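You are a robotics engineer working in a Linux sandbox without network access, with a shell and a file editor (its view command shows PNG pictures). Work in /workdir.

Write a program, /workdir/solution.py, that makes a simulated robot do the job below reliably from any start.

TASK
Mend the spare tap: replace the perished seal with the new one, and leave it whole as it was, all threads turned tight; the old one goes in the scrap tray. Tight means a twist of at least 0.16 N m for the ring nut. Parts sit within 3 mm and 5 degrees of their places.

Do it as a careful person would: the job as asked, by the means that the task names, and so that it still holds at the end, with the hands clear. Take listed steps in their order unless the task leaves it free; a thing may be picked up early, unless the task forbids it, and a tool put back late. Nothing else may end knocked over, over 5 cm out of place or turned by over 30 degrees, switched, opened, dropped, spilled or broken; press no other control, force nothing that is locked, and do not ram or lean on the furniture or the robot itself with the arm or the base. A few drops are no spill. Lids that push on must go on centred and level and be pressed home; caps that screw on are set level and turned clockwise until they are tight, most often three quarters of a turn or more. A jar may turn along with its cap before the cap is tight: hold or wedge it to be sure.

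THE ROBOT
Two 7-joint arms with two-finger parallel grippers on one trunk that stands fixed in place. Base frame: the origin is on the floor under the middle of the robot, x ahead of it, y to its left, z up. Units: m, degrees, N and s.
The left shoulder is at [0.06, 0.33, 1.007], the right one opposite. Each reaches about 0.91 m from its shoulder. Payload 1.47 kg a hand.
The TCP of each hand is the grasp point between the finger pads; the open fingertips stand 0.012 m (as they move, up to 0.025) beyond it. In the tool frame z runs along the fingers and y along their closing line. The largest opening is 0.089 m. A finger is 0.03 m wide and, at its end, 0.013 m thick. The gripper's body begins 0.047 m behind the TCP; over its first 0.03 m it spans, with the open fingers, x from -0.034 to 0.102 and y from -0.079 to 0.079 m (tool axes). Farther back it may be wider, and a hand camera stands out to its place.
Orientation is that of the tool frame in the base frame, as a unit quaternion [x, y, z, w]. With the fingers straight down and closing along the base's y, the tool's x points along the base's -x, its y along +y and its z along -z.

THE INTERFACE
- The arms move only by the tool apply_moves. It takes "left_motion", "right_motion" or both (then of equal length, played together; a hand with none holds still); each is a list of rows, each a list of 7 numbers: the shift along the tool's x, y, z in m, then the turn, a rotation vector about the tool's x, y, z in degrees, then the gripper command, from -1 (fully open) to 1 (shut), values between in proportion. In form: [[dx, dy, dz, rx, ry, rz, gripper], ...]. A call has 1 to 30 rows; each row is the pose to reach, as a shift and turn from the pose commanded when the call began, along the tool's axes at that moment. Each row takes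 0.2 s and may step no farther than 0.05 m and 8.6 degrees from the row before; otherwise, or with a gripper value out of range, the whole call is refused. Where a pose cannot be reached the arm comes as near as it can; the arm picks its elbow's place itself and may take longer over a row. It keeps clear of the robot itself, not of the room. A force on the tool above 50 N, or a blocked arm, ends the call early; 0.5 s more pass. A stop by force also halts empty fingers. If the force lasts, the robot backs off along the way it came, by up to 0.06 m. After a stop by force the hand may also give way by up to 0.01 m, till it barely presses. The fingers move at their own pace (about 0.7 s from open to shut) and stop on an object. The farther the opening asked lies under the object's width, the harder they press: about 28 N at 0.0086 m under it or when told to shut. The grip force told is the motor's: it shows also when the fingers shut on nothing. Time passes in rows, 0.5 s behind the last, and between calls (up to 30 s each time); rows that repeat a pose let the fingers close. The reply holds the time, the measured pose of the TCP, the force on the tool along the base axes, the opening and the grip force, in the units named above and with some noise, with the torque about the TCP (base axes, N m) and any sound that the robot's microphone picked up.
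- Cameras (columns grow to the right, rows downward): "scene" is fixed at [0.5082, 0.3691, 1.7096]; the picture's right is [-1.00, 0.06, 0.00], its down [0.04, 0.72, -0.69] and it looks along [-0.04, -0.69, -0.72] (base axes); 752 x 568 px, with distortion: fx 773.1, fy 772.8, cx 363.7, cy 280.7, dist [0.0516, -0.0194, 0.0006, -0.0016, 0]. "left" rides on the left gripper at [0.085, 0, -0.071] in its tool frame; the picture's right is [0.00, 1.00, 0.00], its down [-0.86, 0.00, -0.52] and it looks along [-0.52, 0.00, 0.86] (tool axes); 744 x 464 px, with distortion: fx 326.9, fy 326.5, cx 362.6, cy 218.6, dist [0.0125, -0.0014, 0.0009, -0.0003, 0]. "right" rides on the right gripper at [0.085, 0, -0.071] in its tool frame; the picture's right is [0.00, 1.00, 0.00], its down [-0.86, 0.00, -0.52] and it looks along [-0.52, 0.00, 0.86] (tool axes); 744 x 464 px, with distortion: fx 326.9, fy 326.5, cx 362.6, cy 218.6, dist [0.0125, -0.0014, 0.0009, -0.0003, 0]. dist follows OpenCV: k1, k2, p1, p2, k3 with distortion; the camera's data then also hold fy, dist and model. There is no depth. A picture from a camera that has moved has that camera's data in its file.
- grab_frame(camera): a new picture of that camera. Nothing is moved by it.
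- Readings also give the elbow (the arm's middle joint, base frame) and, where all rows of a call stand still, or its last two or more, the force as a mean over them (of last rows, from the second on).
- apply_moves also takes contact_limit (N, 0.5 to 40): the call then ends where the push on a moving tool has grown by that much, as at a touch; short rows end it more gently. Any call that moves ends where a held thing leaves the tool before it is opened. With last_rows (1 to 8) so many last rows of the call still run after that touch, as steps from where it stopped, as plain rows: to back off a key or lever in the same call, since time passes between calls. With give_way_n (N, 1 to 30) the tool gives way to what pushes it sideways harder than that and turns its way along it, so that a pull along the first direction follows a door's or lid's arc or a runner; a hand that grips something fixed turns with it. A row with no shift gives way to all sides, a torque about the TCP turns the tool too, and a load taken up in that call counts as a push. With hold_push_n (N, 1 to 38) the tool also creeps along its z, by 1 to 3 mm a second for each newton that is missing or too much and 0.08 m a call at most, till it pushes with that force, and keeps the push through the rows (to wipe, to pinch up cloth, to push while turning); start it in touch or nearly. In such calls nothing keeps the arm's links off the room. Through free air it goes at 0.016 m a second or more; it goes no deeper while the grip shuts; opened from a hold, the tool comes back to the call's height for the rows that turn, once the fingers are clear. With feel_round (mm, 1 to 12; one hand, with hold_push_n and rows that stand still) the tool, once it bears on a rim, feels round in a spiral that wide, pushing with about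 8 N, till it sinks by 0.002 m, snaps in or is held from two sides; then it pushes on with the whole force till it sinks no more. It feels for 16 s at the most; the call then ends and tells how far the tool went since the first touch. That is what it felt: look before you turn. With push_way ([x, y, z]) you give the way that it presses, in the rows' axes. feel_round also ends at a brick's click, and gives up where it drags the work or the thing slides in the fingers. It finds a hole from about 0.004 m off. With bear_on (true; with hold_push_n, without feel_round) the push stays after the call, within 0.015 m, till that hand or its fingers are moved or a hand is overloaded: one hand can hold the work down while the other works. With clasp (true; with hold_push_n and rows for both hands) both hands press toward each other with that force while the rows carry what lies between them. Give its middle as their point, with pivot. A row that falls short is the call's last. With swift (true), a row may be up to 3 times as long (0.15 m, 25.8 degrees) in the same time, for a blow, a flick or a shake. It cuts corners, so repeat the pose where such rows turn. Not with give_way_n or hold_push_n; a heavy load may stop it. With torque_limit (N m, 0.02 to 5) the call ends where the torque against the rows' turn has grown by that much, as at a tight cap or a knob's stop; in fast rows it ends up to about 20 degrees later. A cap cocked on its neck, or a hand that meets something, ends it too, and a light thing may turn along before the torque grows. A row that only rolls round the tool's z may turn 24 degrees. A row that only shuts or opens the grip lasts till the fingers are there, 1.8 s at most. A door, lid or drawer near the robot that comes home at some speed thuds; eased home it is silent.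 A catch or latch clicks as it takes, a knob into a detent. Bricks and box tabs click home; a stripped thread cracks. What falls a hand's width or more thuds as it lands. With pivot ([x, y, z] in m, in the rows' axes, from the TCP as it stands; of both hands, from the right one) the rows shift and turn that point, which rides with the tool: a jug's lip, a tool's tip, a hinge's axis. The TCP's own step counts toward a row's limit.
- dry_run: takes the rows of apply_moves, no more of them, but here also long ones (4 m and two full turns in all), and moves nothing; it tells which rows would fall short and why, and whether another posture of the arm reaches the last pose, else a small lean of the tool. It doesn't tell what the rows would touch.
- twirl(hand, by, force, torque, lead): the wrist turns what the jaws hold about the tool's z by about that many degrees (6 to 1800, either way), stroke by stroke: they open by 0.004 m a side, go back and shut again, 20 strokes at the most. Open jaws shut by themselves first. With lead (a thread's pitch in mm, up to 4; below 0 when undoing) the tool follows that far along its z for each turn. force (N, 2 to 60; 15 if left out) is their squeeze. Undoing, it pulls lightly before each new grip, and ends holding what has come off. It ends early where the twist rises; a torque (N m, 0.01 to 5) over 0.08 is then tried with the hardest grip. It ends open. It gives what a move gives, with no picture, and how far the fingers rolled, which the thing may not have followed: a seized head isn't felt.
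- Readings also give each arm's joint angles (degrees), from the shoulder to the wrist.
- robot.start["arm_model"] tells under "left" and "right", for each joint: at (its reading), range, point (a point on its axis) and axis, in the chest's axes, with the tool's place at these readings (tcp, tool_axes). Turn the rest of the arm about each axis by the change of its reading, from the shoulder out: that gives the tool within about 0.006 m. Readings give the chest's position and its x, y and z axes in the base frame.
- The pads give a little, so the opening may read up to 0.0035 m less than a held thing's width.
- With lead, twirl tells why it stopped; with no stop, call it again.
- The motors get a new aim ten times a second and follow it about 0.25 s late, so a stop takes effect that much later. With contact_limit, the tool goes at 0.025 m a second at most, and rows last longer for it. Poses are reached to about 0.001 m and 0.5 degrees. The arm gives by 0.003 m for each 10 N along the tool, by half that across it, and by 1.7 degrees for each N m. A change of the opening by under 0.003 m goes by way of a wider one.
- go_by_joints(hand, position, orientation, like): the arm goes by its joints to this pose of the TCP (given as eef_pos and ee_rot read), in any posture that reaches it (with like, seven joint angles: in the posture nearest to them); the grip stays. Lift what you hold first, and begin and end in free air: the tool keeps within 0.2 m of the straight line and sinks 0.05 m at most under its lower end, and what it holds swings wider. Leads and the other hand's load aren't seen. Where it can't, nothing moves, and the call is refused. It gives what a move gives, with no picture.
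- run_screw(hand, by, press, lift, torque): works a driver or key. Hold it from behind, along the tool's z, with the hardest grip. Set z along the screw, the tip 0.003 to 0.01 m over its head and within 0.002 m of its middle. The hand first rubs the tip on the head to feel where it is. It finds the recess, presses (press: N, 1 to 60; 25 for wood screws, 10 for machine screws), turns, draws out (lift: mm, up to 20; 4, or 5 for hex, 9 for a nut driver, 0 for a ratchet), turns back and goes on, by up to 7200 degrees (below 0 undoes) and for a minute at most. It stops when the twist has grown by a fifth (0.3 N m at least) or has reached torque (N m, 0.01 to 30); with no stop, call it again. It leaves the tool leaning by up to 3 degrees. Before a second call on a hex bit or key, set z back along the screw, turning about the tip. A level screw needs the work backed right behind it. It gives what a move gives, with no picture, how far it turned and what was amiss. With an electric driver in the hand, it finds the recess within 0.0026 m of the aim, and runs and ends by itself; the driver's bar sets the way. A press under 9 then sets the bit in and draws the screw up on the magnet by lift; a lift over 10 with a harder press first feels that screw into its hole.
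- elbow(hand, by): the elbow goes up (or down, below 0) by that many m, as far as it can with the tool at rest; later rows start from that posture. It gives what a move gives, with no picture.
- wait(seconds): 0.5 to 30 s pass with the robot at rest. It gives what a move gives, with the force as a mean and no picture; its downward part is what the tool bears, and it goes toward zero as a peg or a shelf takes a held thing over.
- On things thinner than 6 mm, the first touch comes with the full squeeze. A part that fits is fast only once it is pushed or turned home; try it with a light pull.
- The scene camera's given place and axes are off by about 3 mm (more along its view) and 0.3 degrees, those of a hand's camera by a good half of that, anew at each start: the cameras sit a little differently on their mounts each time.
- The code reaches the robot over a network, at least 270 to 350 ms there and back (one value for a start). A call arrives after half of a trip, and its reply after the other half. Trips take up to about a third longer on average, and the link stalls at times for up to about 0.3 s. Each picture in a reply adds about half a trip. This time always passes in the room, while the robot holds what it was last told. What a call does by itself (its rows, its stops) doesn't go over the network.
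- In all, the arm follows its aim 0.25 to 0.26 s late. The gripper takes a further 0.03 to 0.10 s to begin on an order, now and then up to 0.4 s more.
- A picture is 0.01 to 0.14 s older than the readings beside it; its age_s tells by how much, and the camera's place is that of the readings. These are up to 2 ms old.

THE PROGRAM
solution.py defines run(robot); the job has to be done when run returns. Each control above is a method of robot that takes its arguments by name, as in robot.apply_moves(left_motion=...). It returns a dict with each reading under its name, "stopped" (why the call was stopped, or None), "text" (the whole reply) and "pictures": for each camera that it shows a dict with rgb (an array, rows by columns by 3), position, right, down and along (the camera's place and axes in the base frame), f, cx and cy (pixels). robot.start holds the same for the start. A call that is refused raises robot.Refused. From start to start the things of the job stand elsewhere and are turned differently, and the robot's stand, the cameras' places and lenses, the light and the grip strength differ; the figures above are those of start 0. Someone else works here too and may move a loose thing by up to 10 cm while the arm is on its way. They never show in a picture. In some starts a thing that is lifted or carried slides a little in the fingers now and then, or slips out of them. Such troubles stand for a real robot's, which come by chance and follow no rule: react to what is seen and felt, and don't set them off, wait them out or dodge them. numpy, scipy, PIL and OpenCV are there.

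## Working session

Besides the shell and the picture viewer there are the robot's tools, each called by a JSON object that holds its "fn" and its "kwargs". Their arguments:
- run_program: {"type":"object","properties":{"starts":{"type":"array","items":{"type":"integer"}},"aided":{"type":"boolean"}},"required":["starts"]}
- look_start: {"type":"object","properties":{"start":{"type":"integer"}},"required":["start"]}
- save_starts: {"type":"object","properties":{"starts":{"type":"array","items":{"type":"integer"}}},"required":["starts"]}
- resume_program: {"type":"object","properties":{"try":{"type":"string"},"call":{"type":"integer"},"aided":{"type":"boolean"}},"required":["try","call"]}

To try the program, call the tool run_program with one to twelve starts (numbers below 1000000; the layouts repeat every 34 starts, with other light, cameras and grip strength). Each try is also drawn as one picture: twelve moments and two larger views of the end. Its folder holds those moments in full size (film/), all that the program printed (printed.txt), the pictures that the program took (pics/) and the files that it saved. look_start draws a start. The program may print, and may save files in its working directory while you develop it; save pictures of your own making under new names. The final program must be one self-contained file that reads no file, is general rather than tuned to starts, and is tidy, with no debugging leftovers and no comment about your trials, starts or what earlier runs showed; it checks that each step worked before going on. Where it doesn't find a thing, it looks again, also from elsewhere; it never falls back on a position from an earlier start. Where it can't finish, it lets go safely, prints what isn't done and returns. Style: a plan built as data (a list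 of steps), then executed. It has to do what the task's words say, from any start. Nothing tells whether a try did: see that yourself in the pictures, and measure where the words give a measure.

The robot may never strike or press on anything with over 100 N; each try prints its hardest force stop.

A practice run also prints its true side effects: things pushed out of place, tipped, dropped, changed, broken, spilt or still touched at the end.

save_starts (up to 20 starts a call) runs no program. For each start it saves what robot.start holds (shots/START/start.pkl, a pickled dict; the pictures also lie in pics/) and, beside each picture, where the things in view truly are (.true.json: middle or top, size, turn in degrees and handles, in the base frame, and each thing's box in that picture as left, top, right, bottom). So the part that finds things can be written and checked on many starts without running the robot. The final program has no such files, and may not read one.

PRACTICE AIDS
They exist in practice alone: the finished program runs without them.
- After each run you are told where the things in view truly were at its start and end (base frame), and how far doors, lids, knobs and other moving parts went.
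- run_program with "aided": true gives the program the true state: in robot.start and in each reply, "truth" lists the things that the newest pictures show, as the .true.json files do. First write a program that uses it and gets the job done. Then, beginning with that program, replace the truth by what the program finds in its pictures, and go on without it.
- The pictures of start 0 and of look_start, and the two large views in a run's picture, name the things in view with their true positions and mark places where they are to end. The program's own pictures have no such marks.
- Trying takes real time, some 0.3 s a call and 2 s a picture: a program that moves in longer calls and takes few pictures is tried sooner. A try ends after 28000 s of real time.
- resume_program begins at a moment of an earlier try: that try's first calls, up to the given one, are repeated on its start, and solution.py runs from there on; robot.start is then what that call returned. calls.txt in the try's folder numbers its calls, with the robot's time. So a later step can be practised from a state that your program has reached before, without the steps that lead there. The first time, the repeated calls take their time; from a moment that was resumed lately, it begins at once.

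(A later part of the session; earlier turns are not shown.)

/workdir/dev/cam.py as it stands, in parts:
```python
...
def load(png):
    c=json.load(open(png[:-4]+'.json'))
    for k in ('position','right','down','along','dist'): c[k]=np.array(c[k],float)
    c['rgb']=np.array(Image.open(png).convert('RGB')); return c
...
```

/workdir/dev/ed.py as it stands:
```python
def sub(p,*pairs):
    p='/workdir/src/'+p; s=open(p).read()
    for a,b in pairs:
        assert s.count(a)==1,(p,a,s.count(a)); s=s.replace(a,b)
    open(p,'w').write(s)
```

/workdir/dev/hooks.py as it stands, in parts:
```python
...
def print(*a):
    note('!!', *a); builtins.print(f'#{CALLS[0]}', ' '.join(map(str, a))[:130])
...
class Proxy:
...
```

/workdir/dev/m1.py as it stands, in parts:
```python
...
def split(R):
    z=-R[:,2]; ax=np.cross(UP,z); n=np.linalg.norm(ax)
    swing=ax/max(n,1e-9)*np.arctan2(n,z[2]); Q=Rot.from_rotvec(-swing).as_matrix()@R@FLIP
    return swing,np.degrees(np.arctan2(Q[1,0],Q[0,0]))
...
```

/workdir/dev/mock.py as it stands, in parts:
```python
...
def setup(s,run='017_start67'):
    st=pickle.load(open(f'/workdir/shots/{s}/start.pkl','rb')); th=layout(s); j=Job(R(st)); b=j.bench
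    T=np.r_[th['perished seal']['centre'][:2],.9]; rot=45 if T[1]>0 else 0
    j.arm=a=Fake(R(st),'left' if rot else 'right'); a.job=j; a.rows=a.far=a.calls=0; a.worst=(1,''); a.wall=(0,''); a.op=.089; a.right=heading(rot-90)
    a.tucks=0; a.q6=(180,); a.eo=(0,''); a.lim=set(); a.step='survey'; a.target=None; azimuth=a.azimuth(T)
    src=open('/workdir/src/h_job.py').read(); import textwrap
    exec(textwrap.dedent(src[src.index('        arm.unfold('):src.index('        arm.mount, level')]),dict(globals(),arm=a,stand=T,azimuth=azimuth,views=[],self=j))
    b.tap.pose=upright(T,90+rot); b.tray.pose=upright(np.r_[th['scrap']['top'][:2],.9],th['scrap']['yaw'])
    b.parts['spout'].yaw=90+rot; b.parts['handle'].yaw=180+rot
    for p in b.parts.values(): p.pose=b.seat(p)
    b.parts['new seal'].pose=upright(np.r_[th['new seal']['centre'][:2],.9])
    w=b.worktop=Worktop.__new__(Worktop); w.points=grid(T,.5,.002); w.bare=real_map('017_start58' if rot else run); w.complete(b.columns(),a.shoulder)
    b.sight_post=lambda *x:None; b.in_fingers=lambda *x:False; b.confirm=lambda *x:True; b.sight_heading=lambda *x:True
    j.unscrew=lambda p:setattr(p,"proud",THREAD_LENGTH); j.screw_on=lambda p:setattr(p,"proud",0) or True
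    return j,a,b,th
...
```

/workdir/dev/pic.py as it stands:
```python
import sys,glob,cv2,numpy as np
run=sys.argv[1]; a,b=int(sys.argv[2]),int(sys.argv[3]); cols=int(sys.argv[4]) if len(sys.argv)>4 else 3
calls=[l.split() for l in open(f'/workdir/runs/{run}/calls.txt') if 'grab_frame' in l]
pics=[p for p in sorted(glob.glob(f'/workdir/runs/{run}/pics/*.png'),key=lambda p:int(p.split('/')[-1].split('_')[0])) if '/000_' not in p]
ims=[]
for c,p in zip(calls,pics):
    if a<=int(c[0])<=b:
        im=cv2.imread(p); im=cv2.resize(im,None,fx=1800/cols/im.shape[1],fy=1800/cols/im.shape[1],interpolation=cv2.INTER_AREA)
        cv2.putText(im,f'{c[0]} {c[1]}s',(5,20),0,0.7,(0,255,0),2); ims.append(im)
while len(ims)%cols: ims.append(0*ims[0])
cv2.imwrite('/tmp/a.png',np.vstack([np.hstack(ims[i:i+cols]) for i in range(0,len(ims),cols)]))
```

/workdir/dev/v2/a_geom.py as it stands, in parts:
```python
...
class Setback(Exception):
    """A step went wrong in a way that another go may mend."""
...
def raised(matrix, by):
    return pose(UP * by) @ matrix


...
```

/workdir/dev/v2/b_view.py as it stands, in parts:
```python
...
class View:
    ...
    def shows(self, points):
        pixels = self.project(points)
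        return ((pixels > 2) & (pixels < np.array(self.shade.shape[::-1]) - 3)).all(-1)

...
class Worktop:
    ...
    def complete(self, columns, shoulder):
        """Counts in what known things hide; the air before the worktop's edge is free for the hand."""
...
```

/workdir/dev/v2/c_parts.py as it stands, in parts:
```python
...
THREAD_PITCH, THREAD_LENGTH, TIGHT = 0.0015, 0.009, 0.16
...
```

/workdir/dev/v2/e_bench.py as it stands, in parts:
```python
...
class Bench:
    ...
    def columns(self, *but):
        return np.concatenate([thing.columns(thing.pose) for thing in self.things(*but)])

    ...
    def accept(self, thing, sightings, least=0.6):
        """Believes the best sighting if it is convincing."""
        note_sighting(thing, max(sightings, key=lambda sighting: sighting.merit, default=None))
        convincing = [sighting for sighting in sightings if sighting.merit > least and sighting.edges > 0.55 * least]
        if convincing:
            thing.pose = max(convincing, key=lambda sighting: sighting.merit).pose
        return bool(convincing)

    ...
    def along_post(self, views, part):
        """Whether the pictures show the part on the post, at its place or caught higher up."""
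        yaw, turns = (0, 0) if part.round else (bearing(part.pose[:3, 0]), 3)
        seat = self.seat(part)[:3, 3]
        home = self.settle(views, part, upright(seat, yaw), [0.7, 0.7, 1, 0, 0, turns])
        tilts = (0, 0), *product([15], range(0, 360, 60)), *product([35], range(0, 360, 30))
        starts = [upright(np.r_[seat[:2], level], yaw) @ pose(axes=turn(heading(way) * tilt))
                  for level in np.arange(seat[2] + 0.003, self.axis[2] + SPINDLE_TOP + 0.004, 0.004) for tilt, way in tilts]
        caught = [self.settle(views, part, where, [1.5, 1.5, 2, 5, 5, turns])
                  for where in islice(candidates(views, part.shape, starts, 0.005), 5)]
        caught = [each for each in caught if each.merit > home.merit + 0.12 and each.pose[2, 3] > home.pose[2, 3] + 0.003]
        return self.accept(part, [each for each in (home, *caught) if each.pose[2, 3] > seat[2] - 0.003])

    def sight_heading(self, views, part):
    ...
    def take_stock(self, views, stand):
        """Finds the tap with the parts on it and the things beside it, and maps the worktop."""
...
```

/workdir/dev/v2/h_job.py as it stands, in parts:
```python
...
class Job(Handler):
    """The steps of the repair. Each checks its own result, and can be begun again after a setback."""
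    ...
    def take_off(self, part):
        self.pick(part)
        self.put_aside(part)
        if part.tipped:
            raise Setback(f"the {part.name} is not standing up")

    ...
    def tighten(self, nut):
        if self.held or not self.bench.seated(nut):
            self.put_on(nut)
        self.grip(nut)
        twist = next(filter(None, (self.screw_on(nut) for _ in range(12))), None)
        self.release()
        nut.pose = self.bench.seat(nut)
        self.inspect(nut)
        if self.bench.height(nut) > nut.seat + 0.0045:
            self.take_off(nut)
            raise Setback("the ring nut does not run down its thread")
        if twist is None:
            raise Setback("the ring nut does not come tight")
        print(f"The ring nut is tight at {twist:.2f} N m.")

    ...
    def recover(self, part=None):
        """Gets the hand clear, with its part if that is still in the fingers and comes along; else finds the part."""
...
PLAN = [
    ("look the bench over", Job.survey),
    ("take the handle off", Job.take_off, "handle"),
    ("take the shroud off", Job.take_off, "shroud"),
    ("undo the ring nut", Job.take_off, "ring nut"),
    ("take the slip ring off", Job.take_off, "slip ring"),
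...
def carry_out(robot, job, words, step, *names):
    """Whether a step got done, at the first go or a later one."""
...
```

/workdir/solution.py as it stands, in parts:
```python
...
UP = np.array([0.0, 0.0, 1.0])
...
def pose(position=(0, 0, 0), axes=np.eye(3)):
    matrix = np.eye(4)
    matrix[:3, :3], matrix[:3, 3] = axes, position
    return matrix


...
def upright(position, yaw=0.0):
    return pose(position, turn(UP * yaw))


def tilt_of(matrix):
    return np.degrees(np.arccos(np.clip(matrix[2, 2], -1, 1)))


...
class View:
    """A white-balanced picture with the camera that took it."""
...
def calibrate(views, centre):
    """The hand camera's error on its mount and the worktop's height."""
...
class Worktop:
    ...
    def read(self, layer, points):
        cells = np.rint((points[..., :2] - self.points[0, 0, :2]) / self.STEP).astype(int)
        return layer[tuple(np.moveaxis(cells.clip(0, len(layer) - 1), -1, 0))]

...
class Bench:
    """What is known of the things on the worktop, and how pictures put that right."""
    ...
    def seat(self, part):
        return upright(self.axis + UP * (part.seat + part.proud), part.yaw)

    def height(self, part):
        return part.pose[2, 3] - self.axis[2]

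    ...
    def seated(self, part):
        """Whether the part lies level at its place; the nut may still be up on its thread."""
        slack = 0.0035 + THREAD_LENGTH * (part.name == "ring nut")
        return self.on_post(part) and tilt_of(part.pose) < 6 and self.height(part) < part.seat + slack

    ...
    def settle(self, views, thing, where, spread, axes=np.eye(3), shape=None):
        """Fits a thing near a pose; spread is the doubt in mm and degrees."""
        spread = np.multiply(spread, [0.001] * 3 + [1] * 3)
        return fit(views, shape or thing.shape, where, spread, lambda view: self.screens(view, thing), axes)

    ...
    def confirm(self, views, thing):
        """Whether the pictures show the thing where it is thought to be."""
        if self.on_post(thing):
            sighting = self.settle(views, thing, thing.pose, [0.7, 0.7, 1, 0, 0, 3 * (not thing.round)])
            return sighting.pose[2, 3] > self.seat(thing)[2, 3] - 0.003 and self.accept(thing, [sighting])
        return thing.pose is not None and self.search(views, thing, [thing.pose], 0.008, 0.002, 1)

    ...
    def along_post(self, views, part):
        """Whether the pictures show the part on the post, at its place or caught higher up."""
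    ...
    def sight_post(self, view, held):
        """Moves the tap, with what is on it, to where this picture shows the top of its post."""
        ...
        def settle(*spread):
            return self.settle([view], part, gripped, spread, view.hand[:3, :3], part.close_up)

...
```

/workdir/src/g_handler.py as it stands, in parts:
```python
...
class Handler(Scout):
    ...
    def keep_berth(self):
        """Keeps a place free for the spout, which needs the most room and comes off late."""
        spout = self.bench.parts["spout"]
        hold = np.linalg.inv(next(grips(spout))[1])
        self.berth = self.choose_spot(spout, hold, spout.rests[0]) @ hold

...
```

View /tmp/a1.png

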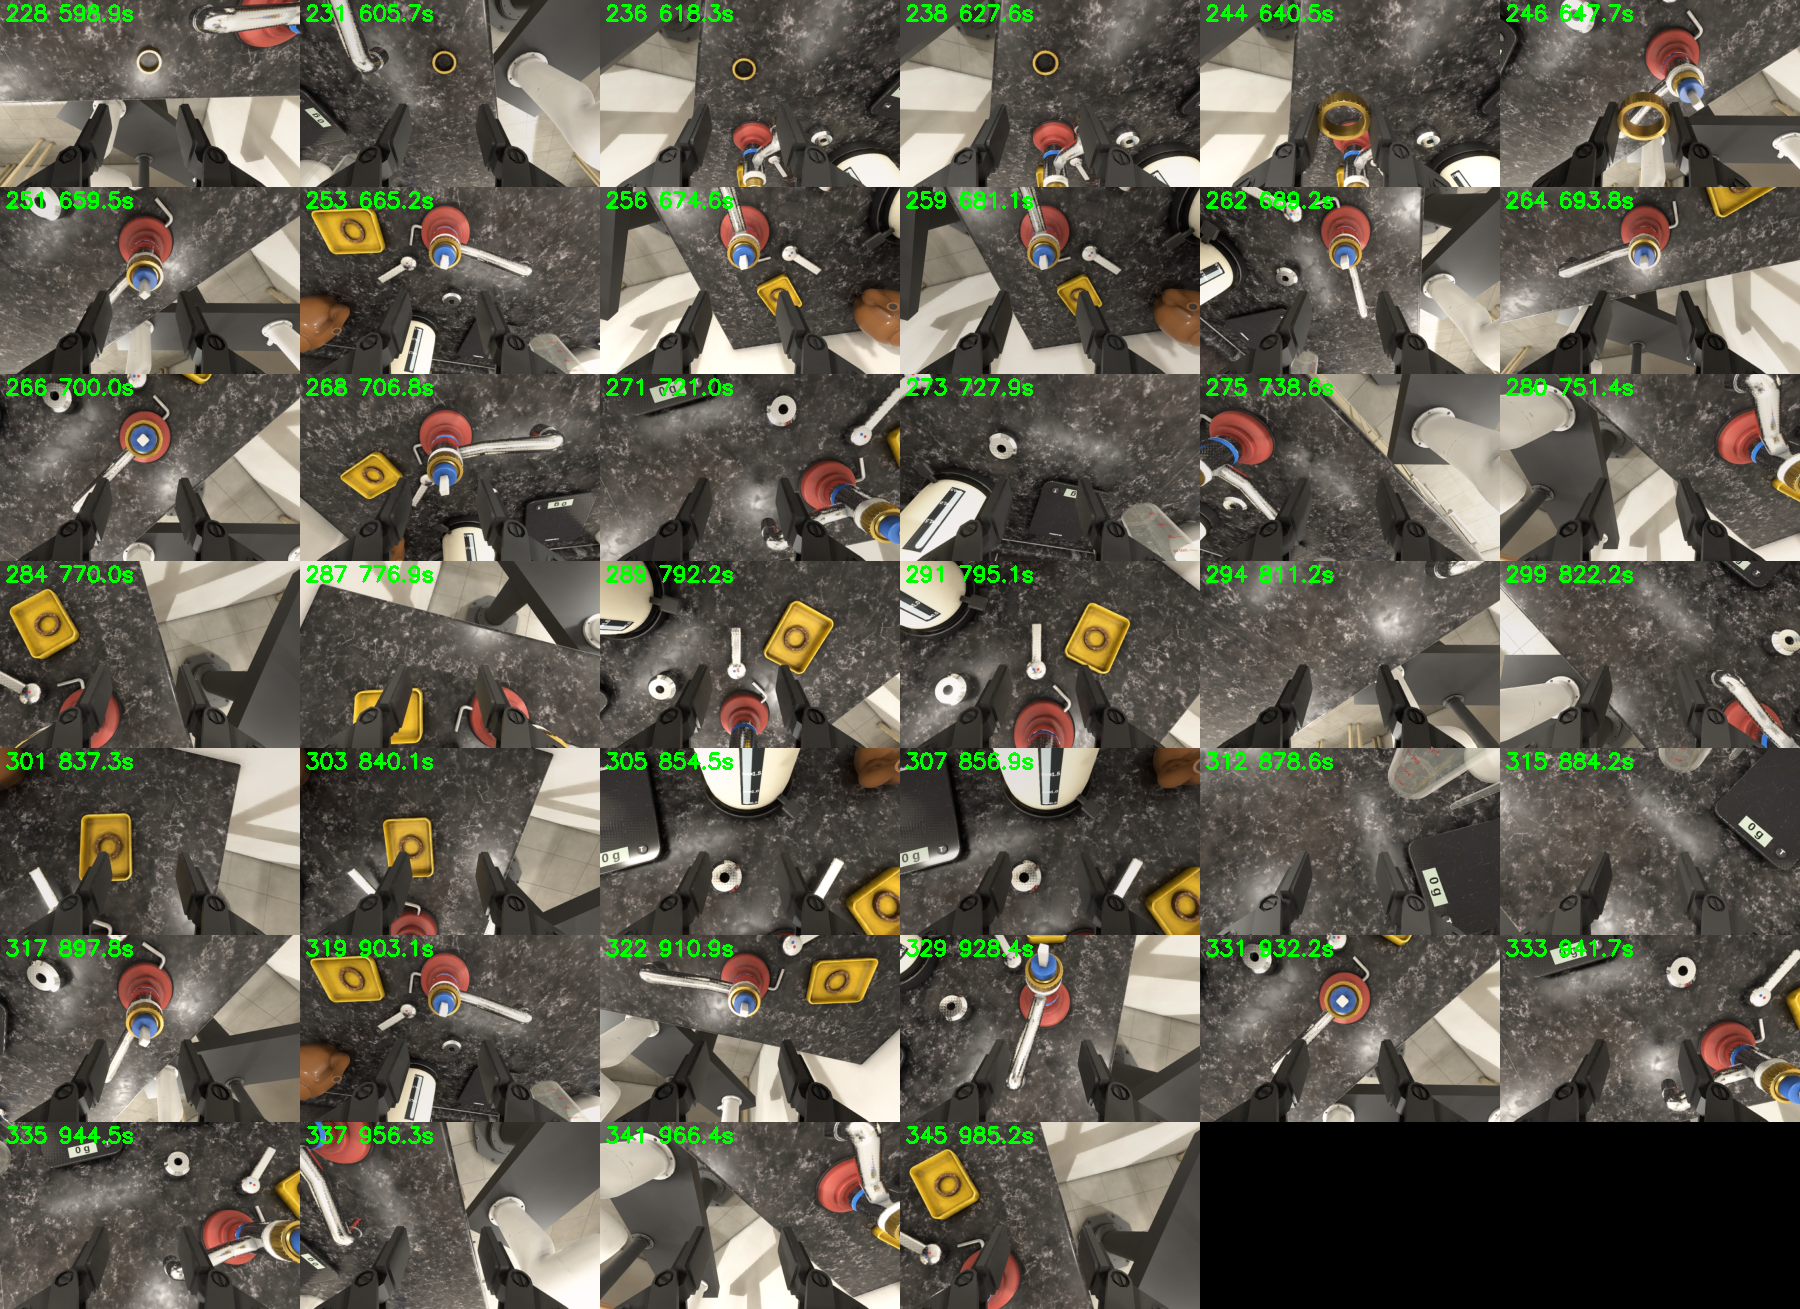

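```bash
cd /workdir; cat runs/049_start568/pics/263_left.json; echo; cat dev/tseek.py | head -60; sed -n 1,60p src/d_arm.py; sed -n 126,160p src/d_arm.py; cat dev/faults.py dev/faultlist.py
```

```text
exec(open('/workdir/dev/shp.py').read())
import time
def note(*a): pass
def note_post(b,shift,s): POST[:]=[shift,s]
POST=[]
def note_sighting(t,s):
    LAST[:]=[0,0,np.zeros(3),0,0,np.zeros(4)] if s is None else [0,0,s.pose[:3,3],round(tilt_of(s.pose)),0,np.round([s.edges,s.colour,s.visible,s.merit],2)]
LAST=[]
def bench_for(s):
    b=Bench(); b.tap.pose=s['tap']; b.tray.pose=s['tray']
    for n,P in s['poses'].items(): b.parts[n].pose=P; b.parts[n].yaw=bearing(s['tap'][:3,0])+90*(n=='handle')
    s['view'].opening=s['op']; return b
if __name__=='__main__':
  for r in sys.argv[2:]:
    S=timeline(r)
    for s in S: s['view'].opening=s['op']
    if sys.argv[1]=='stock':
        t=time.time(); V=[view_of(s,S[6]['mount']) for s in S[:6]]
        for v,s in zip(V,S): v.hand=s['view'].hand; v.opening=.089
        b=Bench(); b.take_stock(V,S[0]['tap'][:3,3]+[.006,-.005,0])
        print(r,(b.axis-S[0]['tap'][:3,3])*1e3,b.parts['spout'].yaw,b.parts['handle'].yaw,b.tray.pose[:3,3],bearing(b.tray.pose[:3,0]),S[5]['tray'][:2,3],bearing(S[5]['tray'][:3,0]),(b.parts['new seal'].pose-S[5]['poses']['new seal'])[:3,3]*1e3,round(time.time()-t))
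    if sys.argv[1]=='confirm':
        for i,s in enumerate(S):
            k,n,P=s['label']
            if k!='locate': continue
            b=bench_for(s); p=b.parts[n]; T=p.pose.copy(); t=time.time()
            if s['kind'][n]=='table': p.pose=pose([.003,-.002,0])@T
            ok=b.confirm([s['view']],p); line=f"{i} {n} {s['kind'][n]} {ok} {((LAST[2]-T[:3,3])*1e3).round(1)} {LAST[3]} {LAST[5]} {time.time()-t:.0f}s"
            if s['kind'][n]=='table':   # absent from the post, or from a bare spot
                p.pose=pose(s['view'].hand[:3,1]*[.05,.05,0])@T; b.confirm([s['view']],p); line+=f' | absent {LAST[5]}'
            print(line,flush=True); s['view'].drop()
    if sys.argv[1]=='seek':
        V=[view_of(s,S[6]['mount']) for s in S[:6]]; b=bench_for(S[5]); W=Worktop(V,b.axis); W.complete(b.columns(),np.array([.06,-.33,1.007])); del V
        for i,s in enumerate(S):
            v=s['view']
            if s['label'][0]!='locate' or i%2: continue
            c=v.pose[:3,3]+(v.pose[:3,2]-.2*v.pose[:3,1])*((.9-v.pose[2,3])/(v.pose[:3,2]-.2*v.pose[:3,1])[2]); out=[]
            for n in PARTS:
                b=bench_for(s); b.worktop=W; p=b.parts[n]; T=p.pose.copy(); t=time.time()
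                there=s['kind'][n] in('table','tipped') and abs(p.middle-c)[:2].max()<.13 and v.shows(p.middle)
                if not there and (i%6 or s['kind'][n]=='table' and v.shows(p.middle)): continue
                ok=b.seek([v],p,c,.13); e=np.linalg.norm(LAST[2]-T[:3,3])*1e3
                out.append(f"{'+' if there else '-'}{n}:{LAST[5]}"+(f' e{e:.0f} t{LAST[3]}' if there or ok else '')+(' !!' if ok!=there else ''))
            print(i,*out,flush=True); v.drop()
# ---------------------------------------------------------------- the arm

WIDEST = 0.089
UPPER_ARM, FOREARM, FOREARM_CRANK = 0.298, 0.351, 12.7


def fingertip(opening):
    """How far the fingertips stand beyond the TCP; they swing on links of 55 mm."""
    return np.sqrt(0.055 ** 2 - (opening / 2 - 0.009) ** 2) - 0.030


@lru_cache
def hand_points(opening):
    """Points that fill the hand, in the tool frame."""
    gap = opening / 2
    halves = [
        ((-0.015, 0.015), (gap, gap + 0.013), (-0.015, fingertip(opening))),
        ((-0.018, 0.018), (gap, gap + 0.032), (-0.047, -0.018)),
        ((-0.034, 0.034), (0, 0.06 + 0.2 * opening), (-0.13, -0.047)),
        ((0.073, 0.112), (0, 0.022), (-0.10, -0.06)),
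        ((-0.065, 0.08), (0, 0.03), (-0.13, -0.087)),
        ((-0.05, 0.05), (0, 0.05), (-0.29, -0.13)),
    ]
    points = []
    for box in halves:
        spacing = 0.008 if box[2][1] > 0 else 0.014 if box[2][1] > -0.08 else 0.03
        ticks = [np.linspace(low, high, int(np.ceil((high - low) / spacing)) + 1) for low, high in box]
        points += [point for point in product(*ticks) if any(v in ends for v, ends in zip(point, box))]
    return np.r_[points, np.multiply(points, [1, -1, 1])]


@lru_cache(4)
def finger_shape(opening):
    gap, tip = opening * 500, fingertip(opening) * 1000
    halves = [block((-15, gap, -18), (15, gap + 13, tip)), block((-17, gap, -55), (17, gap + 30, -18))]
    return Shape(*(("black", rows) for half in halves for rows in (half, half * [-1, -1, 1])))


class Arm:
    """One arm. It keeps track of the commanded pose, from which all rows count."""

    ROLL_LIMIT = 168

    def __init__(self, robot, side):
        self.robot, self.side, self.reply = robot, side, robot.start
        self.model = {name: np.array(value) for name, value in robot.start["arm_model"][side].items()}
        self.chest = pose(robot.start["chest position"], np.transpose(robot.start["chest axes"]))
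        self.shoulder = apply(self.chest, self.model["point"][1])
        self.hand_sign = 1 if side == "right" else -1
        self.aim = self.measured
        self.command = -1.0
        self.camera = np.linalg.inv(self.measured) @ View(robot.start["pictures"][side]).given
        self.mount = np.eye(4)
        self.snapped = False        # whether a push fit was last heard to take rather than to let go

    def reading(self, name):
        return np.array(self.reply[f"{self.side}_{name}"])

    @property
    def measured(self):
    def look(self):
        """A picture from the hand's camera, placed by the arm's own readings so that eye and hand agree."""
        self.reply = {**self.reply, **self.robot.grab_frame(camera=self.side)}
        view = View(self.reply["pictures"][self.side])
        view.hand, view.opening = self.measured, self.opening
        view.given = view.hand @ self.camera
        view.pose = view.given @ self.mount
        return view

    def send(self, rows, **options):
        """Plays rows; tells whether a limit given in the options ended them."""
        motion = [[float(value) for value in (*row, self.command)] for row in rows]
        self.reply = self.robot.apply_moves(**{f"{self.side}_motion": motion}, **options)
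        stopped, last = self.reply["stopped"], np.array(rows[-1])
        for sound in re.findall(r"\b(snap|pop)\b", self.reply["text"]):
            self.snapped = sound == "snap"
        if stopped and "contact_limit" in options and "row's line" in stopped:
            reached = six_of(np.linalg.inv(self.aim) @ self.measured)
            last *= reached[:3] @ last[:3] / (last[:3] @ last[:3])
            self.aim = self.aim @ nudge(last)
            return True
        self.aim = self.aim @ nudge(last)
        error = six_of(np.linalg.inv(self.aim) @ self.measured)
        astray = np.linalg.norm(error[:3]) > 0.012 or np.linalg.norm(error[3:]) > 5
        if stopped or astray or "hold_push_n" in options:
            self.aim = self.measured
        elif len(rows) > 2 and np.allclose(rows[-1], rows[-3]) and np.linalg.norm(self.force) < 3:
            self.aim = self.aim @ nudge(0.4 * error)
        if stopped and ("feel_round" in options or "torque_limit" in options and "torque grew" in stopped):
            return True
        if stopped or (astray and not options):
            raise Setback(stopped or "the arm fell short")
        return False

    def between(self, start, end, pace):


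# ---- dev: induced troubles
import os
try: START = int(os.getcwd().rsplit('start', 1)[1].split('/')[0])
except Exception: START = -1
AIM = {139: {'handle': 2}, 142: {'shroud': 2}}
DROP = {}
exec(open('/workdir/dev/faultlist.py').read())
_line_up = Handler.line_up
def _bad_line_up(self, part, height):
    hand = _line_up(self, part, height)
    if len(self.failures) < AIM.get(START, {}).get(part.name, 0):
        hand = pose([0.0021, -0.0021, 0]) @ hand; note('INDUCED aim'); self.arm.move(self.over(hand))
    return hand
Handler.line_up = _bad_line_up
_travel, SEEN = Scout.travel, {}
def _bad_travel(self, target):
    if self.held:
        n = SEEN[self.held.name] = SEEN.get(self.held.name, 0) + 1
        share = DROP.get(START, {}).get((self.held.name, n))
        if share is not None:
            path = [self.arm.aim, *self.arm.between(self.arm.aim, target, 0.01)]; mid = path[int(share * (len(path) - 1))]
            _travel(self, raised(mid, max(0, self.over(mid)[2, 3] - mid[2, 3])))
            note('INDUCED drop'); self.arm.set_opening(self.width + 0.012); self.arm.set_opening(0)
            raise Setback('the held thing left the tool (induced)')
    _travel(self, target)
Scout.travel = _bad_travel
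_dice = np.random.default_rng(START)
_count = {}
def drill(job, part):
    job.fetch(part)
    if not job.wary:
        n = _count[part.name] = _count.get(part.name, 0) + 1
        hand = job.choose_spot(part, job.hold, part.rests[0]); low = raised(hand, 0.17)
        if n % 2:
            for _ in range(300):
                axes = turn(UP * _dice.random() * 360) @ hand[:3, :3] @ turn([_dice.choice([-58, 58]), 0, 0] if part.name != 'shroud' else [0, 60, 0])
                low = pose(hand[:3, 3], axes); pts = apply(low, np.r_[hand_points(job.width), apply(job.hold, part.shape.spots)])
                low = raised(low, 0.92 - pts[:, 2].min())
                if job.usable(low) and job.strain(low) < 0.01 and job.clearance(low, job.width, part) > 0.012: break
            else: low = raised(hand, 0.17)
        low = job.arm.drawn_in(raised(low, 0.04)); low = raised(low, -0.04); job.travel(job.over(low)); job.arm.move(low); note('INDUCED drop'); job.arm.set_opening(job.width + 0.025); job.arm.move(job.arm.drawn_in(job.arm.aim @ pose(UP * -0.04))); job.arm.set_opening(0)
        raise Setback('induced drop')
    job.put_aside(part)
for _after, _name, _n in DRILL.get(START, []):
    _k = [w for w, *_ in PLAN].index(_after) + 1
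    if _name is None: del PLAN[_k:-1]
    else: PLAN[_k:_k] = [('drill ' + _name, drill, _name)] * _n
def onoff(job, part):
    job.put_on(part)
def offon(job, part):
    job.take_off(part)
if START in SKEW:
    _line_up2, _lift = Handler.line_up, Handler.lift
    def _skew_line_up(self, part, height):
        hand = _line_up2(self, part, height)
        if not self.wary:
            d = heading(_dice.random() * 360) * SKEW[START] * _dice.random() ** 0.5; hand = pose(d) @ hand; note('INDUCED aim', d * 1000); self.arm.move(self.over(hand))
        return hand
    def _skew_lift(self, part):
        if not self.wary and self.bench.on_post(part) and part.name in ('spout', 'old seal'):
            d = heading(_dice.random() * 360) * SKEW[START] * _dice.random() ** 0.5; note('INDUCED skew', d * 1000); self.arm.feel(pose(d) @ self.arm.aim, 3)
        _lift(self, part)
    Handler.line_up, Handler.lift = _skew_line_up, _skew_lift
for _after, _name, _n in AGAIN.get(START, []):
    _k = [w for w, *_ in PLAN].index(_after) + 1
    PLAN[_k:_k] = [('again on ' + _name, onoff, _name), ('again off ' + _name, offon, _name)] * _n
AIM = {}; SKEW = {}; AGAIN = {}; DROP = {}
DRILL = {236: [("take the handle off", None, 0), ("take the handle off", "handle", 3)], 237: [("take the handle off", None, 0), ("take the handle off", "handle", 3)]}cat: runs/049_start568/pics/263_left.json: No such file or directory
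```

```bash
cd /workdir; ls runs/049_start568/pics | awk -F_ '$1>240 && $1<275' | tr '\n' ' '; f=$(ls runs/049_start568/pics/*.json | awk -F/ '{print $NF}' | awk -F_ '$1>250' | sort -n | head -1); cat runs/049_start568/pics/$f; echo; python3 - <<'E'
import cv2,glob,numpy as np
def pics(run):
    calls=[l.split() for l in open(f'/workdir/runs/{run}/calls.txt') if 'grab_frame' in l]
    P=[p for p in sorted(glob.glob(f'/workdir/runs/{run}/pics/*.png'),key=lambda p:int(p.split('/')[-1].split('_')[0])) if '/000_' not in p]
    return {int(c[0]):p for c,p in zip(calls,P)}
P=pics('049_start568'); print({k:v.split('/')[-1] for k,v in P.items() if k<70 or 240<k<275})
ims=[]
for k in 246,251,253,256,262,264,268,317:
    im=cv2.imread(P[k])[70:330,230:530]; im=cv2.resize(im,None,fx=1.5,fy=1.5,interpolation=cv2.INTER_CUBIC); cv2.putText(im,str(k),(5,20),0,.7,(0,255,0),2); ims.append(im)
cv2.imwrite('/tmp/b.png',np.vstack([np.hstack(ims[:4]),np.hstack(ims[4:])]))
E
awk '$1>=376 && $1<=388' runs/049_start568/calls.txt | tr '\n' ' '; cat dev/hooks.py | head -70
```

```text
246_left.json 246_left.png 249_left.json 249_left.png 256_left.json 256_left.png 258_left.json 258_left.png 266_left.json 266_left.png 269_left.json 269_left.png {"position": [0.5302, 0.3884, 1.17], "right": [1.0, 0.0011, -0.0006], "down": [0.0012, -0.8557, 0.5176], "along": [0.0, -0.5176, -0.8557], "f": 326.9, "cx": 362.6, "cy": 218.6, "fy": 326.5, "dist": [0.0125, -0.0014, 0.0009, -0.0003, 0], "model": "radial", "age_s": 0.034}
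{4: '005_left.png', 6: '008_left.png', 8: '010_left.png', 10: '013_left.png', 13: '017_left.png', 15: '020_left.png', 18: '024_left.png', 23: '031_left.png', 29: '039_left.png', 31: '041_left.png', 36: '048_left.png', 42: '055_left.png', 44: '058_left.png', 244: '283_left.png', 246: '286_left.png', 251: '291_left.png', 253: '293_left.png', 256: '296_left.png', 259: '299_left.png', 262: '303_left.png', 264: '305_left.png', 266: '307_left.png', 268: '309_left.png', 271: '312_left.png', 273: '315_left.png'}
376 1101.1 s go_by_joints 377 1106.4 s apply_moves 378 1110.0 s apply_moves 379 1111.6 s apply_moves 380 1113.1 s apply_moves 381 1115.0 s apply_moves 382 1115.3 s grab_frame 383 1120.2 s apply_moves 384 1120.5 s grab_frame 385 1126.2 s apply_moves 386 1128.0 s apply_moves 387 1128.2 s grab_frame 388 1133.5 s go_by_joints 

# ---- dev hooks
import pickle, time, builtins
np.set_printoptions(precision=4, suppress=True, linewidth=220)
TRUE = {'handle': 'tap handle', 'shroud': 'tap shroud', 'ring nut': 'ring nut', 'slip ring': 'slip ring', 'spout': 'swivel spout', 'old seal': 'perished seal', 'new seal': 'new seal', 'scrap tray': 'scrap tray'}
OFF = {'handle': [.034, 0, .0165], 'spout': [.0635, 0, .033], 'scrap tray': [0, 0, .011]}
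THINGS, SHOTS, CALLS, JOB, AXIS = {}, [], [0], [None], []
def note(*a):
    with open('log.txt', 'a') as f: builtins.print(*a, file=f)
def print(*a):
    note('!!', *a); builtins.print(f'#{CALLS[0]}', ' '.join(map(str, a))[:130])
def true_err(thing, P):
    t = THINGS.get(TRUE.get(thing.name))
    if not t: return None, None
    return (apply(P, np.array(OFF.get(thing.name, [0, 0, thing.bulk[0][3] / 2]))) - t['centre']) * 1000, t.get('tilt')
def note_sighting(thing, s):
    if s is None: return note('   sight', thing.name, None)
    e, tilt = true_err(thing, s.pose)
    note('   sight', thing.name, s.pose[:3, 3], f't{tilt_of(s.pose):.0f} y{bearing(s.pose[:3, 0]):.1f}', np.round([s.edges, s.colour, s.visible, s.merit], 2), *([] if e is None else ['err', e.round(1), f'T{tilt}']))
def note_post(b, shift, s):
    e = (b.axis + shift)[:2] - AXIS if AXIS else np.zeros(2)
    note('   post', (shift[:2] * 1000).round(1), np.round([s.edges, s.colour, s.visible], 2), 'err', (e * 1000).round(1))
def note_hold(job, view):
    slide = six_of(job.hold @ np.linalg.inv(job.first_hold)); d = (job.hold - job.first_hold)[:3, 3] * 1000
    note('   hold', job.held.name, d.round(1), slide[3:].round(1), job.makeshift)
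def note_aim(job, hand):
    note('   aim', ((job.arm.measured - hand)[:3, 3] * 1000).round(1))
class Proxy:
    def __init__(s, robot): s._r = robot; s.start = robot.start; s.Refused = robot.Refused
    def __getattr__(s, name):
        def call(**kw):
            r = getattr(s._r, name)(**kw); CALLS[0] += 1; j = JOB[0]
            if name == 'grab_frame':
                THINGS.clear(); THINGS.update({t['name']: t for t in r.get('truth', [])})
                if not AXIS and 'perished seal' in THINGS: AXIS[:] = THINGS['perished seal']['centre'][:2]
                h = kw['camera']
                SHOTS.append(dict(hand=pose(r[h + '_eef_pos'], Rotation.from_quat(r[h + '_ee_rot']).as_matrix()) if h + '_eef_pos' in r else None, call=CALLS[0], camera=kw['camera'], truth=dict(THINGS), mount=j.arm.mount, nominal=j.arm.camera, op=j.arm.opening, held=j.held and j.held.name, hold=j.hold,
                                  poses={t.name: t.pose for t in j.bench.things()}, yaws={n: p.yaw for n, p in j.bench.parts.items()}))
                pickle.dump(SHOTS, open('shots.pkl', 'wb')); note(CALLS[0], 'pic', len(SHOTS) - 1)
            elif name != 'dry_run':
                h = kw.get('hand') or ('left' if 'left_motion' in kw else 'right'); rows = kw.get(h + '_motion', [])
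                M = pose(r[h + '_eef_pos'], Rotation.from_quat(r[h + '_ee_rot']).as_matrix()); sw, yaw = swing_and_yaw(M)
                extra = [l[:70] for l in r['text'].split('\n') if not l.startswith(('left_', 'right_', 'chest', 'clock', 'left joints', 'right joints', 'stops so far'))]
                note(CALLS[0], f"[{r['clock']:.0f}]", len(rows), ''.join(k[0] for k in kw if not k.endswith('motion')), M[:3, 3], f'y{yaw:.0f} l{np.linalg.norm(sw):.0f}', 'F', np.round(r.get(h + '_mean force', r[h + '_force']), 1), 'T', r[h + '_torque'][2], 'op', r[h + '_opening'], 'q', np.round(r[h + '_joint angles']).astype(int), *extra)
            return r
        return call
_init = Job.__init__
def _dev_init(self, robot): _init(self, robot); JOB[0] = self
Job.__init__ = _dev_init
_run = run
def run(robot):
    try: _run(Proxy(robot))
    except SystemExit: print('exit')
    except Exception as e:
        import traceback; note(traceback.format_exc()); print('CRASH', repr(e)[:150])
    import resource; note('peak MB', resource.getrusage(resource.RUSAGE_SELF).ru_maxrss // 1024)
```

View /tmp/b.png

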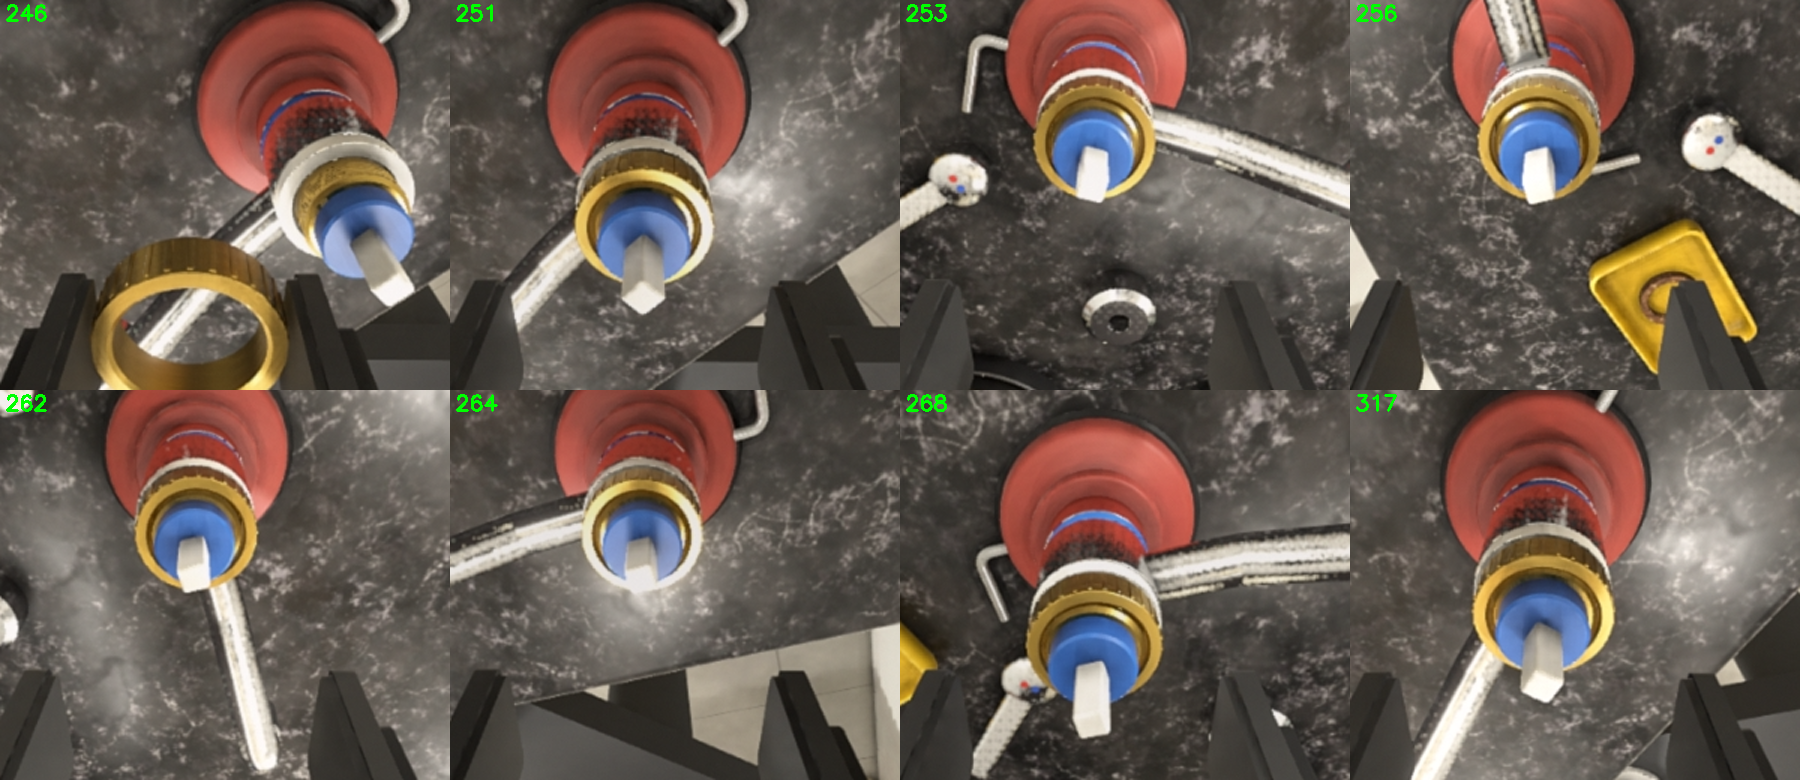

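```bash
cd /workdir; export OMP_NUM_THREADS=1 OPENBLAS_NUM_THREADS=1; cat > dev/nutfit.py <<'E'
import sys,glob,json
exec(open('/workdir/solution.py').read())
import PIL.Image
run='049_start568'
calls=[l.split() for l in open(f'/workdir/runs/{run}/calls.txt') if 'grab_frame' in l]
P=[p for p in sorted(glob.glob(f'/workdir/runs/{run}/pics/*.png'),key=lambda p:int(p.split('/')[-1].split('_')[0])) if '/000_' not in p]
P={int(c[0]):p for c,p in zip(calls,P)}
CAM=pose([0.085,0,-0.071],np.transpose([[0,1,0],[-.8557,0,-.5176],[-.5176,0,.8557]]))
def view(k):
    d=json.load(open(P[k][:-3]+'json')); d['rgb']=np.array(PIL.Image.open(P[k]).convert('RGB'))
    v=View(d); v.hand=v.given@np.linalg.inv(CAM); v.opening=0.06; return v
V=[view(k) for k in sorted(P)[:6]]
mount,level=calibrate(V,np.array([0.53,0.304,0.9])); print(level)
def mv(k):
    v=view(k); v.pose=v.given@mount; return v
def bench():
    b=Bench(); b.tap.pose=upright([0.53,0.3043,level],135)
    for n in 'new seal','spout','slip ring':
        p=b.parts[n]; p.yaw=135; p.pose=b.seat(p)
    return b
if __name__=='__main__':
  for ks in [251],[253,256],[259],[262,264],[317],[319,322],[382],[384,387]:
    b=bench(); nut=b.parts['ring nut']; vs=[mv(k) for k in ks]; b.sight_post(vs[0],None); out=[]
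    for h in 0,0.0045,0.009:
        s=b.settle(vs,nut,upright(b.axis+UP*(nut.seat+h)),[.7,.7,1,0,0,0]); out.append(f"{(s.pose[2,3]-level-nut.seat)*1e3:.1f} e{s.edges:.2f} m{s.merit:.2f}")
    nut.proud=0.009; nut.pose=b.seat(nut); c=b.confirm(vs[:1],nut); hc=b.height(nut)-nut.seat; nut.pose=b.seat(nut); a=b.along_post(vs,nut)
    print(ks,out,'confirm',c,round(hc*1e3,1),'along',a,round((b.height(nut)-nut.seat)*1e3,1),round(tilt_of(nut.pose)),b.seated(nut),flush=True)
E
time python3 dev/nutfit.py
```

```text
0.9004504030703541
[251] ['0.1 e0.59 m0.96', '1.2 e0.59 m0.95', '2.9 e0.53 m0.89'] confirm False 9.0 along False 9.0 0 True
[253, 256] ['-0.5 e0.52 m0.90', '0.6 e0.51 m0.90', '5.8 e0.42 m0.73'] confirm False 9.0 along False 9.0 0 True
[259] ['2.0 e0.55 m0.94', '3.3 e0.57 m0.97', '4.8 e0.57 m0.97'] confirm False 9.0 along False 9.0 0 True
[262, 264] ['-0.2 e0.58 m0.93', '0.3 e0.56 m0.91', '1.3 e0.52 m0.86'] confirm False 9.0 along False 9.0 0 True
[317] ['-0.1 e0.58 m0.98', '1.2 e0.55 m0.94', '2.6 e0.50 m0.89'] confirm False 9.0 along False 9.0 0 True
[319, 322] ['-0.0 e0.57 m0.95', '0.7 e0.53 m0.91', '1.9 e0.49 m0.86'] confirm False 9.0 along False 9.0 0 True
[382] ['-0.7 e0.54 m0.94', '1.2 e0.55 m0.94', '2.4 e0.50 m0.89'] confirm False 9.0 along False 9.0 0 True
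[384, 387] ['0.0 e0.55 m0.94', '0.8 e0.53 m0.91', '2.8 e0.45 m0.80'] confirm False 9.0 along False 9.0 0 True
real	0m29.255s
user	0m28.241s
sys	0m0.384s
```

```bash
cd /workdir; export OMP_NUM_THREADS=1 OPENBLAS_NUM_THREADS=1; cat > dev/nutfit2.py <<'E'
exec(open('/workdir/dev/nutfit.py').read().split("if __name__")[0])
ks=[k for k in sorted(P) if 60<k<135 or 205<k<250]
for k in ks:
    v=mv(k); b=bench(); nut=b.parts['ring nut']
    if not v.shows(b.axis+UP*0.125) or np.linalg.norm(v.pose[:3,3]-b.axis-UP*.125)>0.26: continue
    b.sight_post(v,None); out=[]
    for h in 0,0.009:
        s=b.settle([v],nut,upright(b.axis+UP*(nut.seat+h)),[.7,.7,1,0,0,0]); out.append(f"{(s.pose[2,3]-level-nut.seat)*1e3:.1f} e{s.edges:.2f} c{s.colour:.2f} m{s.merit:.2f}")
    print(k,out,flush=True)
E
timeout 100 python3 dev/nutfit2.py; python3 dev/pic.py 049_start568 60 135 8
```

```text
0.9004504030703541
93 ['0.0 e0.28 c0.38 m0.43', '9.9 e0.19 c0.38 m0.35']
98 ['-2.3 e0.28 c0.42 m0.45', '7.1 e0.17 c0.42 m0.34']
100 ['-3.8 e0.64 c0.15 m0.49', '8.0 e0.21 c0.24 m0.27']
102 ['-1.1 e0.32 c0.41 m0.49', '6.4 e0.22 c0.34 m0.35']
104 ['1.2 e0.43 c0.58 m0.55', '2.3 e0.42 c0.57 m0.53']
110 ['2.5 e-0.04 c0.38 m0.10', '7.3 e0.12 c0.23 m0.17']
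121 ['-3.3 e0.22 c0.74 m0.52', '7.8 e0.20 c0.50 m0.40']
127 ['-1.2 e0.18 c0.52 m0.38', '7.6 e0.13 c0.46 m0.31']
212 ['-0.2 e0.26 c0.45 m0.44', '6.8 e0.18 c0.43 m0.35']
218 ['-1.5 e0.27 c0.62 m0.52', '6.6 e0.19 c0.45 m0.37']
246 ['-0.9 e0.28 c0.70 m0.56', '7.0 e0.21 c0.51 m0.42']
```

{"fn": "save_starts", "kwargs": {"starts": [568]}}

```text
shots/568: start.pkl, pics/000_scene.true.json, pics/000_right.true.json, pics/000_left.true.json
```

```bash
cd /workdir; export OMP_NUM_THREADS=1 OPENBLAS_NUM_THREADS=1; python3 - <<'E'
exec(open('/workdir/dev/ed.py').read())
sub('e_bench.py',
('''"""Whether the pictures show the part on the post, at its place or caught higher up."""''',
 '''"""Whether the pictures show the part on the post: at its place, caught higher up or fallen past its thread."""'''),
('''        return self.accept(part, [each for each in (home, *caught) if each.pose[2, 3] > seat[2] - 0.003])
''',
'''        sightings = [each for each in (home, *caught) if each.pose[2, 3] > seat[2] - 0.003]
        if part.proud:      # the bare post looks somewhat like a nut that is right down, so this asks for more
            fallen = self.settle(views, part, upright(seat - UP * part.proud), [0.7, 0.7, 1, 0, 0, 0])
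            if fallen.merit > max([0.72] + [each.merit for each in sightings]):
                sightings, part.proud = [fallen], 0.0
        return self.accept(part, sightings)
'''))
sub('h_job.py',
('''        if self.bench.height(nut) > nut.seat + 0.0045:
            self.take_off(nut)
            raise Setback("the ring nut does not run down its thread")
        if twist is None:
            raise Setback("the ring nut does not come tight")
''','''        if twist is None or self.bench.height(nut) > nut.seat + 0.0045:
            self.take_off(nut)
            raise Setback("the ring nut does not run down its thread and come tight")
'''))
E
./final.sh; timeout 100 python3 dev/nutfit.py
cat > dev/res568.py <<'E'

# ---- dev: resume 568 after the nut's slip
import glob, json, PIL.Image
def run(robot):
    R = '/workdir/runs/049_start568'
    first = pickle.load(open('/workdir/shots/568/start.pkl', 'rb'))
    now = robot.start
    p = Proxy(robot); p.start = first
    job = Job(p); arm = job.arm = job.arms[0]; b = job.bench
    for a in job.arms: a.reply = {**first, **{k: v for k, v in now.items() if k != 'pictures'}}; a.aim = a.measured
    files = [f for f in sorted(glob.glob(R + '/pics/*.png'), key=lambda f: int(f.split('/')[-1].split('_')[0])) if '/000_' not in f][:6]
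    V = []
    for f in files:
        d = json.load(open(f[:-3] + 'json')); d['rgb'] = np.array(PIL.Image.open(f).convert('RGB'))
        v = View(d); v.hand = v.given @ np.linalg.inv(arm.camera); v.opening = 0.089; V.append(v)
    arm.mount, level = calibrate(V, np.array([0.53, 0.304, 0.9]))
    b.take_stock(V, np.array([0.53, 0.304, level])); b.worktop.complete(b.columns(), arm.shoulder); job.keep_berth()
    P = b.parts
    P['new seal'].pose = b.seat(P['new seal']); P['old seal'].pose = upright([0.704, 0.2, level + 0.004])
    P['shroud'].pose = upright([0.606, 0.47, level]); P['handle'].pose = upright([0.641, 0.319, level], 0)
    nut = P['ring nut']; nut.proud = THREAD_LENGTH; nut.pose = raised(b.seat(nut), 0.01); job.width = nut.width
    arm.command = 0.0
    job.failures = [np.eye(4)]
    try:
        job.recover(nut); print('nut at', b.height(nut), nut.proud)
        for step in PLAN[10:12]:
            print(step[0], carry_out(p, job, *step))
    except Exception:
        import traceback; builtins.print(traceback.format_exc()[-800:])
E
cat build.sh; ./build.sh dev/hooks.py dev/res568.py
```

```text
undefined: []
unused: ['run']
attrs stored, never read: []
longest line 128
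1790 solution.py
0.9004504030703541
[251] ['0.1 e0.59 m0.96', '1.2 e0.59 m0.95', '2.9 e0.53 m0.89'] confirm False 9.0 along True 0.1 0 True
[253, 256] ['-0.5 e0.52 m0.90', '0.6 e0.51 m0.90', '5.8 e0.42 m0.73'] confirm False 9.0 along True -0.5 0 True
[259] ['2.0 e0.55 m0.94', '3.3 e0.57 m0.97', '4.8 e0.57 m0.97'] confirm False 9.0 along True 2.0 0 True
[262, 264] ['-0.2 e0.58 m0.93', '0.3 e0.56 m0.91', '1.3 e0.52 m0.86'] confirm False 9.0 along True -0.2 0 True
[317] ['-0.1 e0.58 m0.98', '1.2 e0.55 m0.94', '2.6 e0.50 m0.89'] confirm False 9.0 along True -0.1 0 True
[319, 322] ['-0.0 e0.57 m0.95', '0.7 e0.53 m0.91', '1.9 e0.49 m0.86'] confirm False 9.0 along True -0.0 0 True
[382] ['-0.7 e0.54 m0.94', '1.2 e0.55 m0.94', '2.4 e0.50 m0.89'] confirm False 9.0 along True -0.7 0 True
[384, 387] ['0.0 e0.55 m0.94', '0.8 e0.53 m0.91', '2.8 e0.45 m0.80'] confirm False 9.0 along True 0.0 0 True
#!/bin/bash
# usage: build.sh [extra files...]
cd /workdir && cat src/*.py "$@" > solution.py && python3 -c "import ast;ast.parse(open('solution.py').read())" && wc -l solution.py
1884 solution.py
```

{"fn": "resume_program", "kwargs": {"try": "049_start568", "call": 248}}

```text
start 568: the program ran to its end; ended at 892 s after 80 calls; force stops 2, the hardest at 74 N; side effects: none; picture: runs/051_start568/film.png
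truly, at the start (base frame, m): new seal middle [0.581, 0.156, 0.904], turned 8.0 degrees; swivel spout middle [0.485, 0.349, 1.0], turned -45.0 degrees; slip ring middle [0.53, 0.305, 1.014], turned -45.0 degrees; tap shroud middle [0.53, 0.304, 1.036], turned -45.0 degrees; tap handle middle [0.506, 0.28, 1.07], turned -45.0 degrees; perished seal middle [0.53, 0.304, 0.964], turned -45.0 degrees; scrap top [0.704, 0.201, 0.904], turned -27.0 degrees
truly, at the end (base frame, m): new seal middle [0.582, 0.156, 0.904], turned 8.0 degrees; swivel spout middle [0.485, 0.349, 0.999], turned -45.0 degrees; slip ring middle [0.589, 0.249, 0.914], turned 41.0 degrees; ring nut middle [0.53, 0.304, 1.026], turned -7.0 degrees; tap shroud middle [0.606, 0.47, 0.915], turned 165.0 degrees; tap handle middle [0.676, 0.319, 0.917], turned 90.0 degrees; perished seal middle [0.53, 0.304, 0.964], turned -49.0 degrees; scrap top [0.704, 0.201, 0.904], turned -27.0 degrees; scrap tray middle [0.704, 0.201, 0.911], turned -27.0 degrees; kettle switch middle [0.764, 0.428, 0.938], turned to 0.0 degrees (shut 0.0, open 14.0); kettle lid middle [0.796, 0.534, 1.115], turned to -0.0 degrees (shut 0.0, open 82.0); kitchen scale tare button middle [0.572, 0.622, 0.919], slid to -0.0 (shut 0.0, open 0.002); kettle middle [0.816, 0.514, 1.014], turned -45.0 degrees; kettle base middle [0.793, 0.536, 0.911], turned -45.0 degrees; teapot lid middle [0.958, 0.317, 1.029], turned -15.0 degrees; teapot middle [0.955, 0.318, 0.959], turned -15.0 degrees
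truly, parts that move: kettle lid turns from 0 (shut) to 82 (open) degrees: -0 at the start, -0 to -0 on the way, -0 at the end; kettle switch turns from 0 (shut) to 14 (open) degrees: 0 at the start, 0 to 0 on the way, 0 at the end; kitchen scale tare button slides from 0 (shut) to 2 (open) mm: -0 at the start, -0 to -0 on the way, -0 at the end; middle cupboard drawer slides from 0 (shut) to 473 (open) mm: 0 at the start, 0 to 0 on the way, 0 at the end; left pan cupboard door turns from 0 (shut) to 108 (open) degrees: 0 at the start, 0 to 0 on the way, 0 at the end
#14 nut at 9.148507508693893e-05 0.009
#30 put the ring nut back True
#80 The ring nut is tight at 0.24 N m.
#80 turn the ring nut tight True
```

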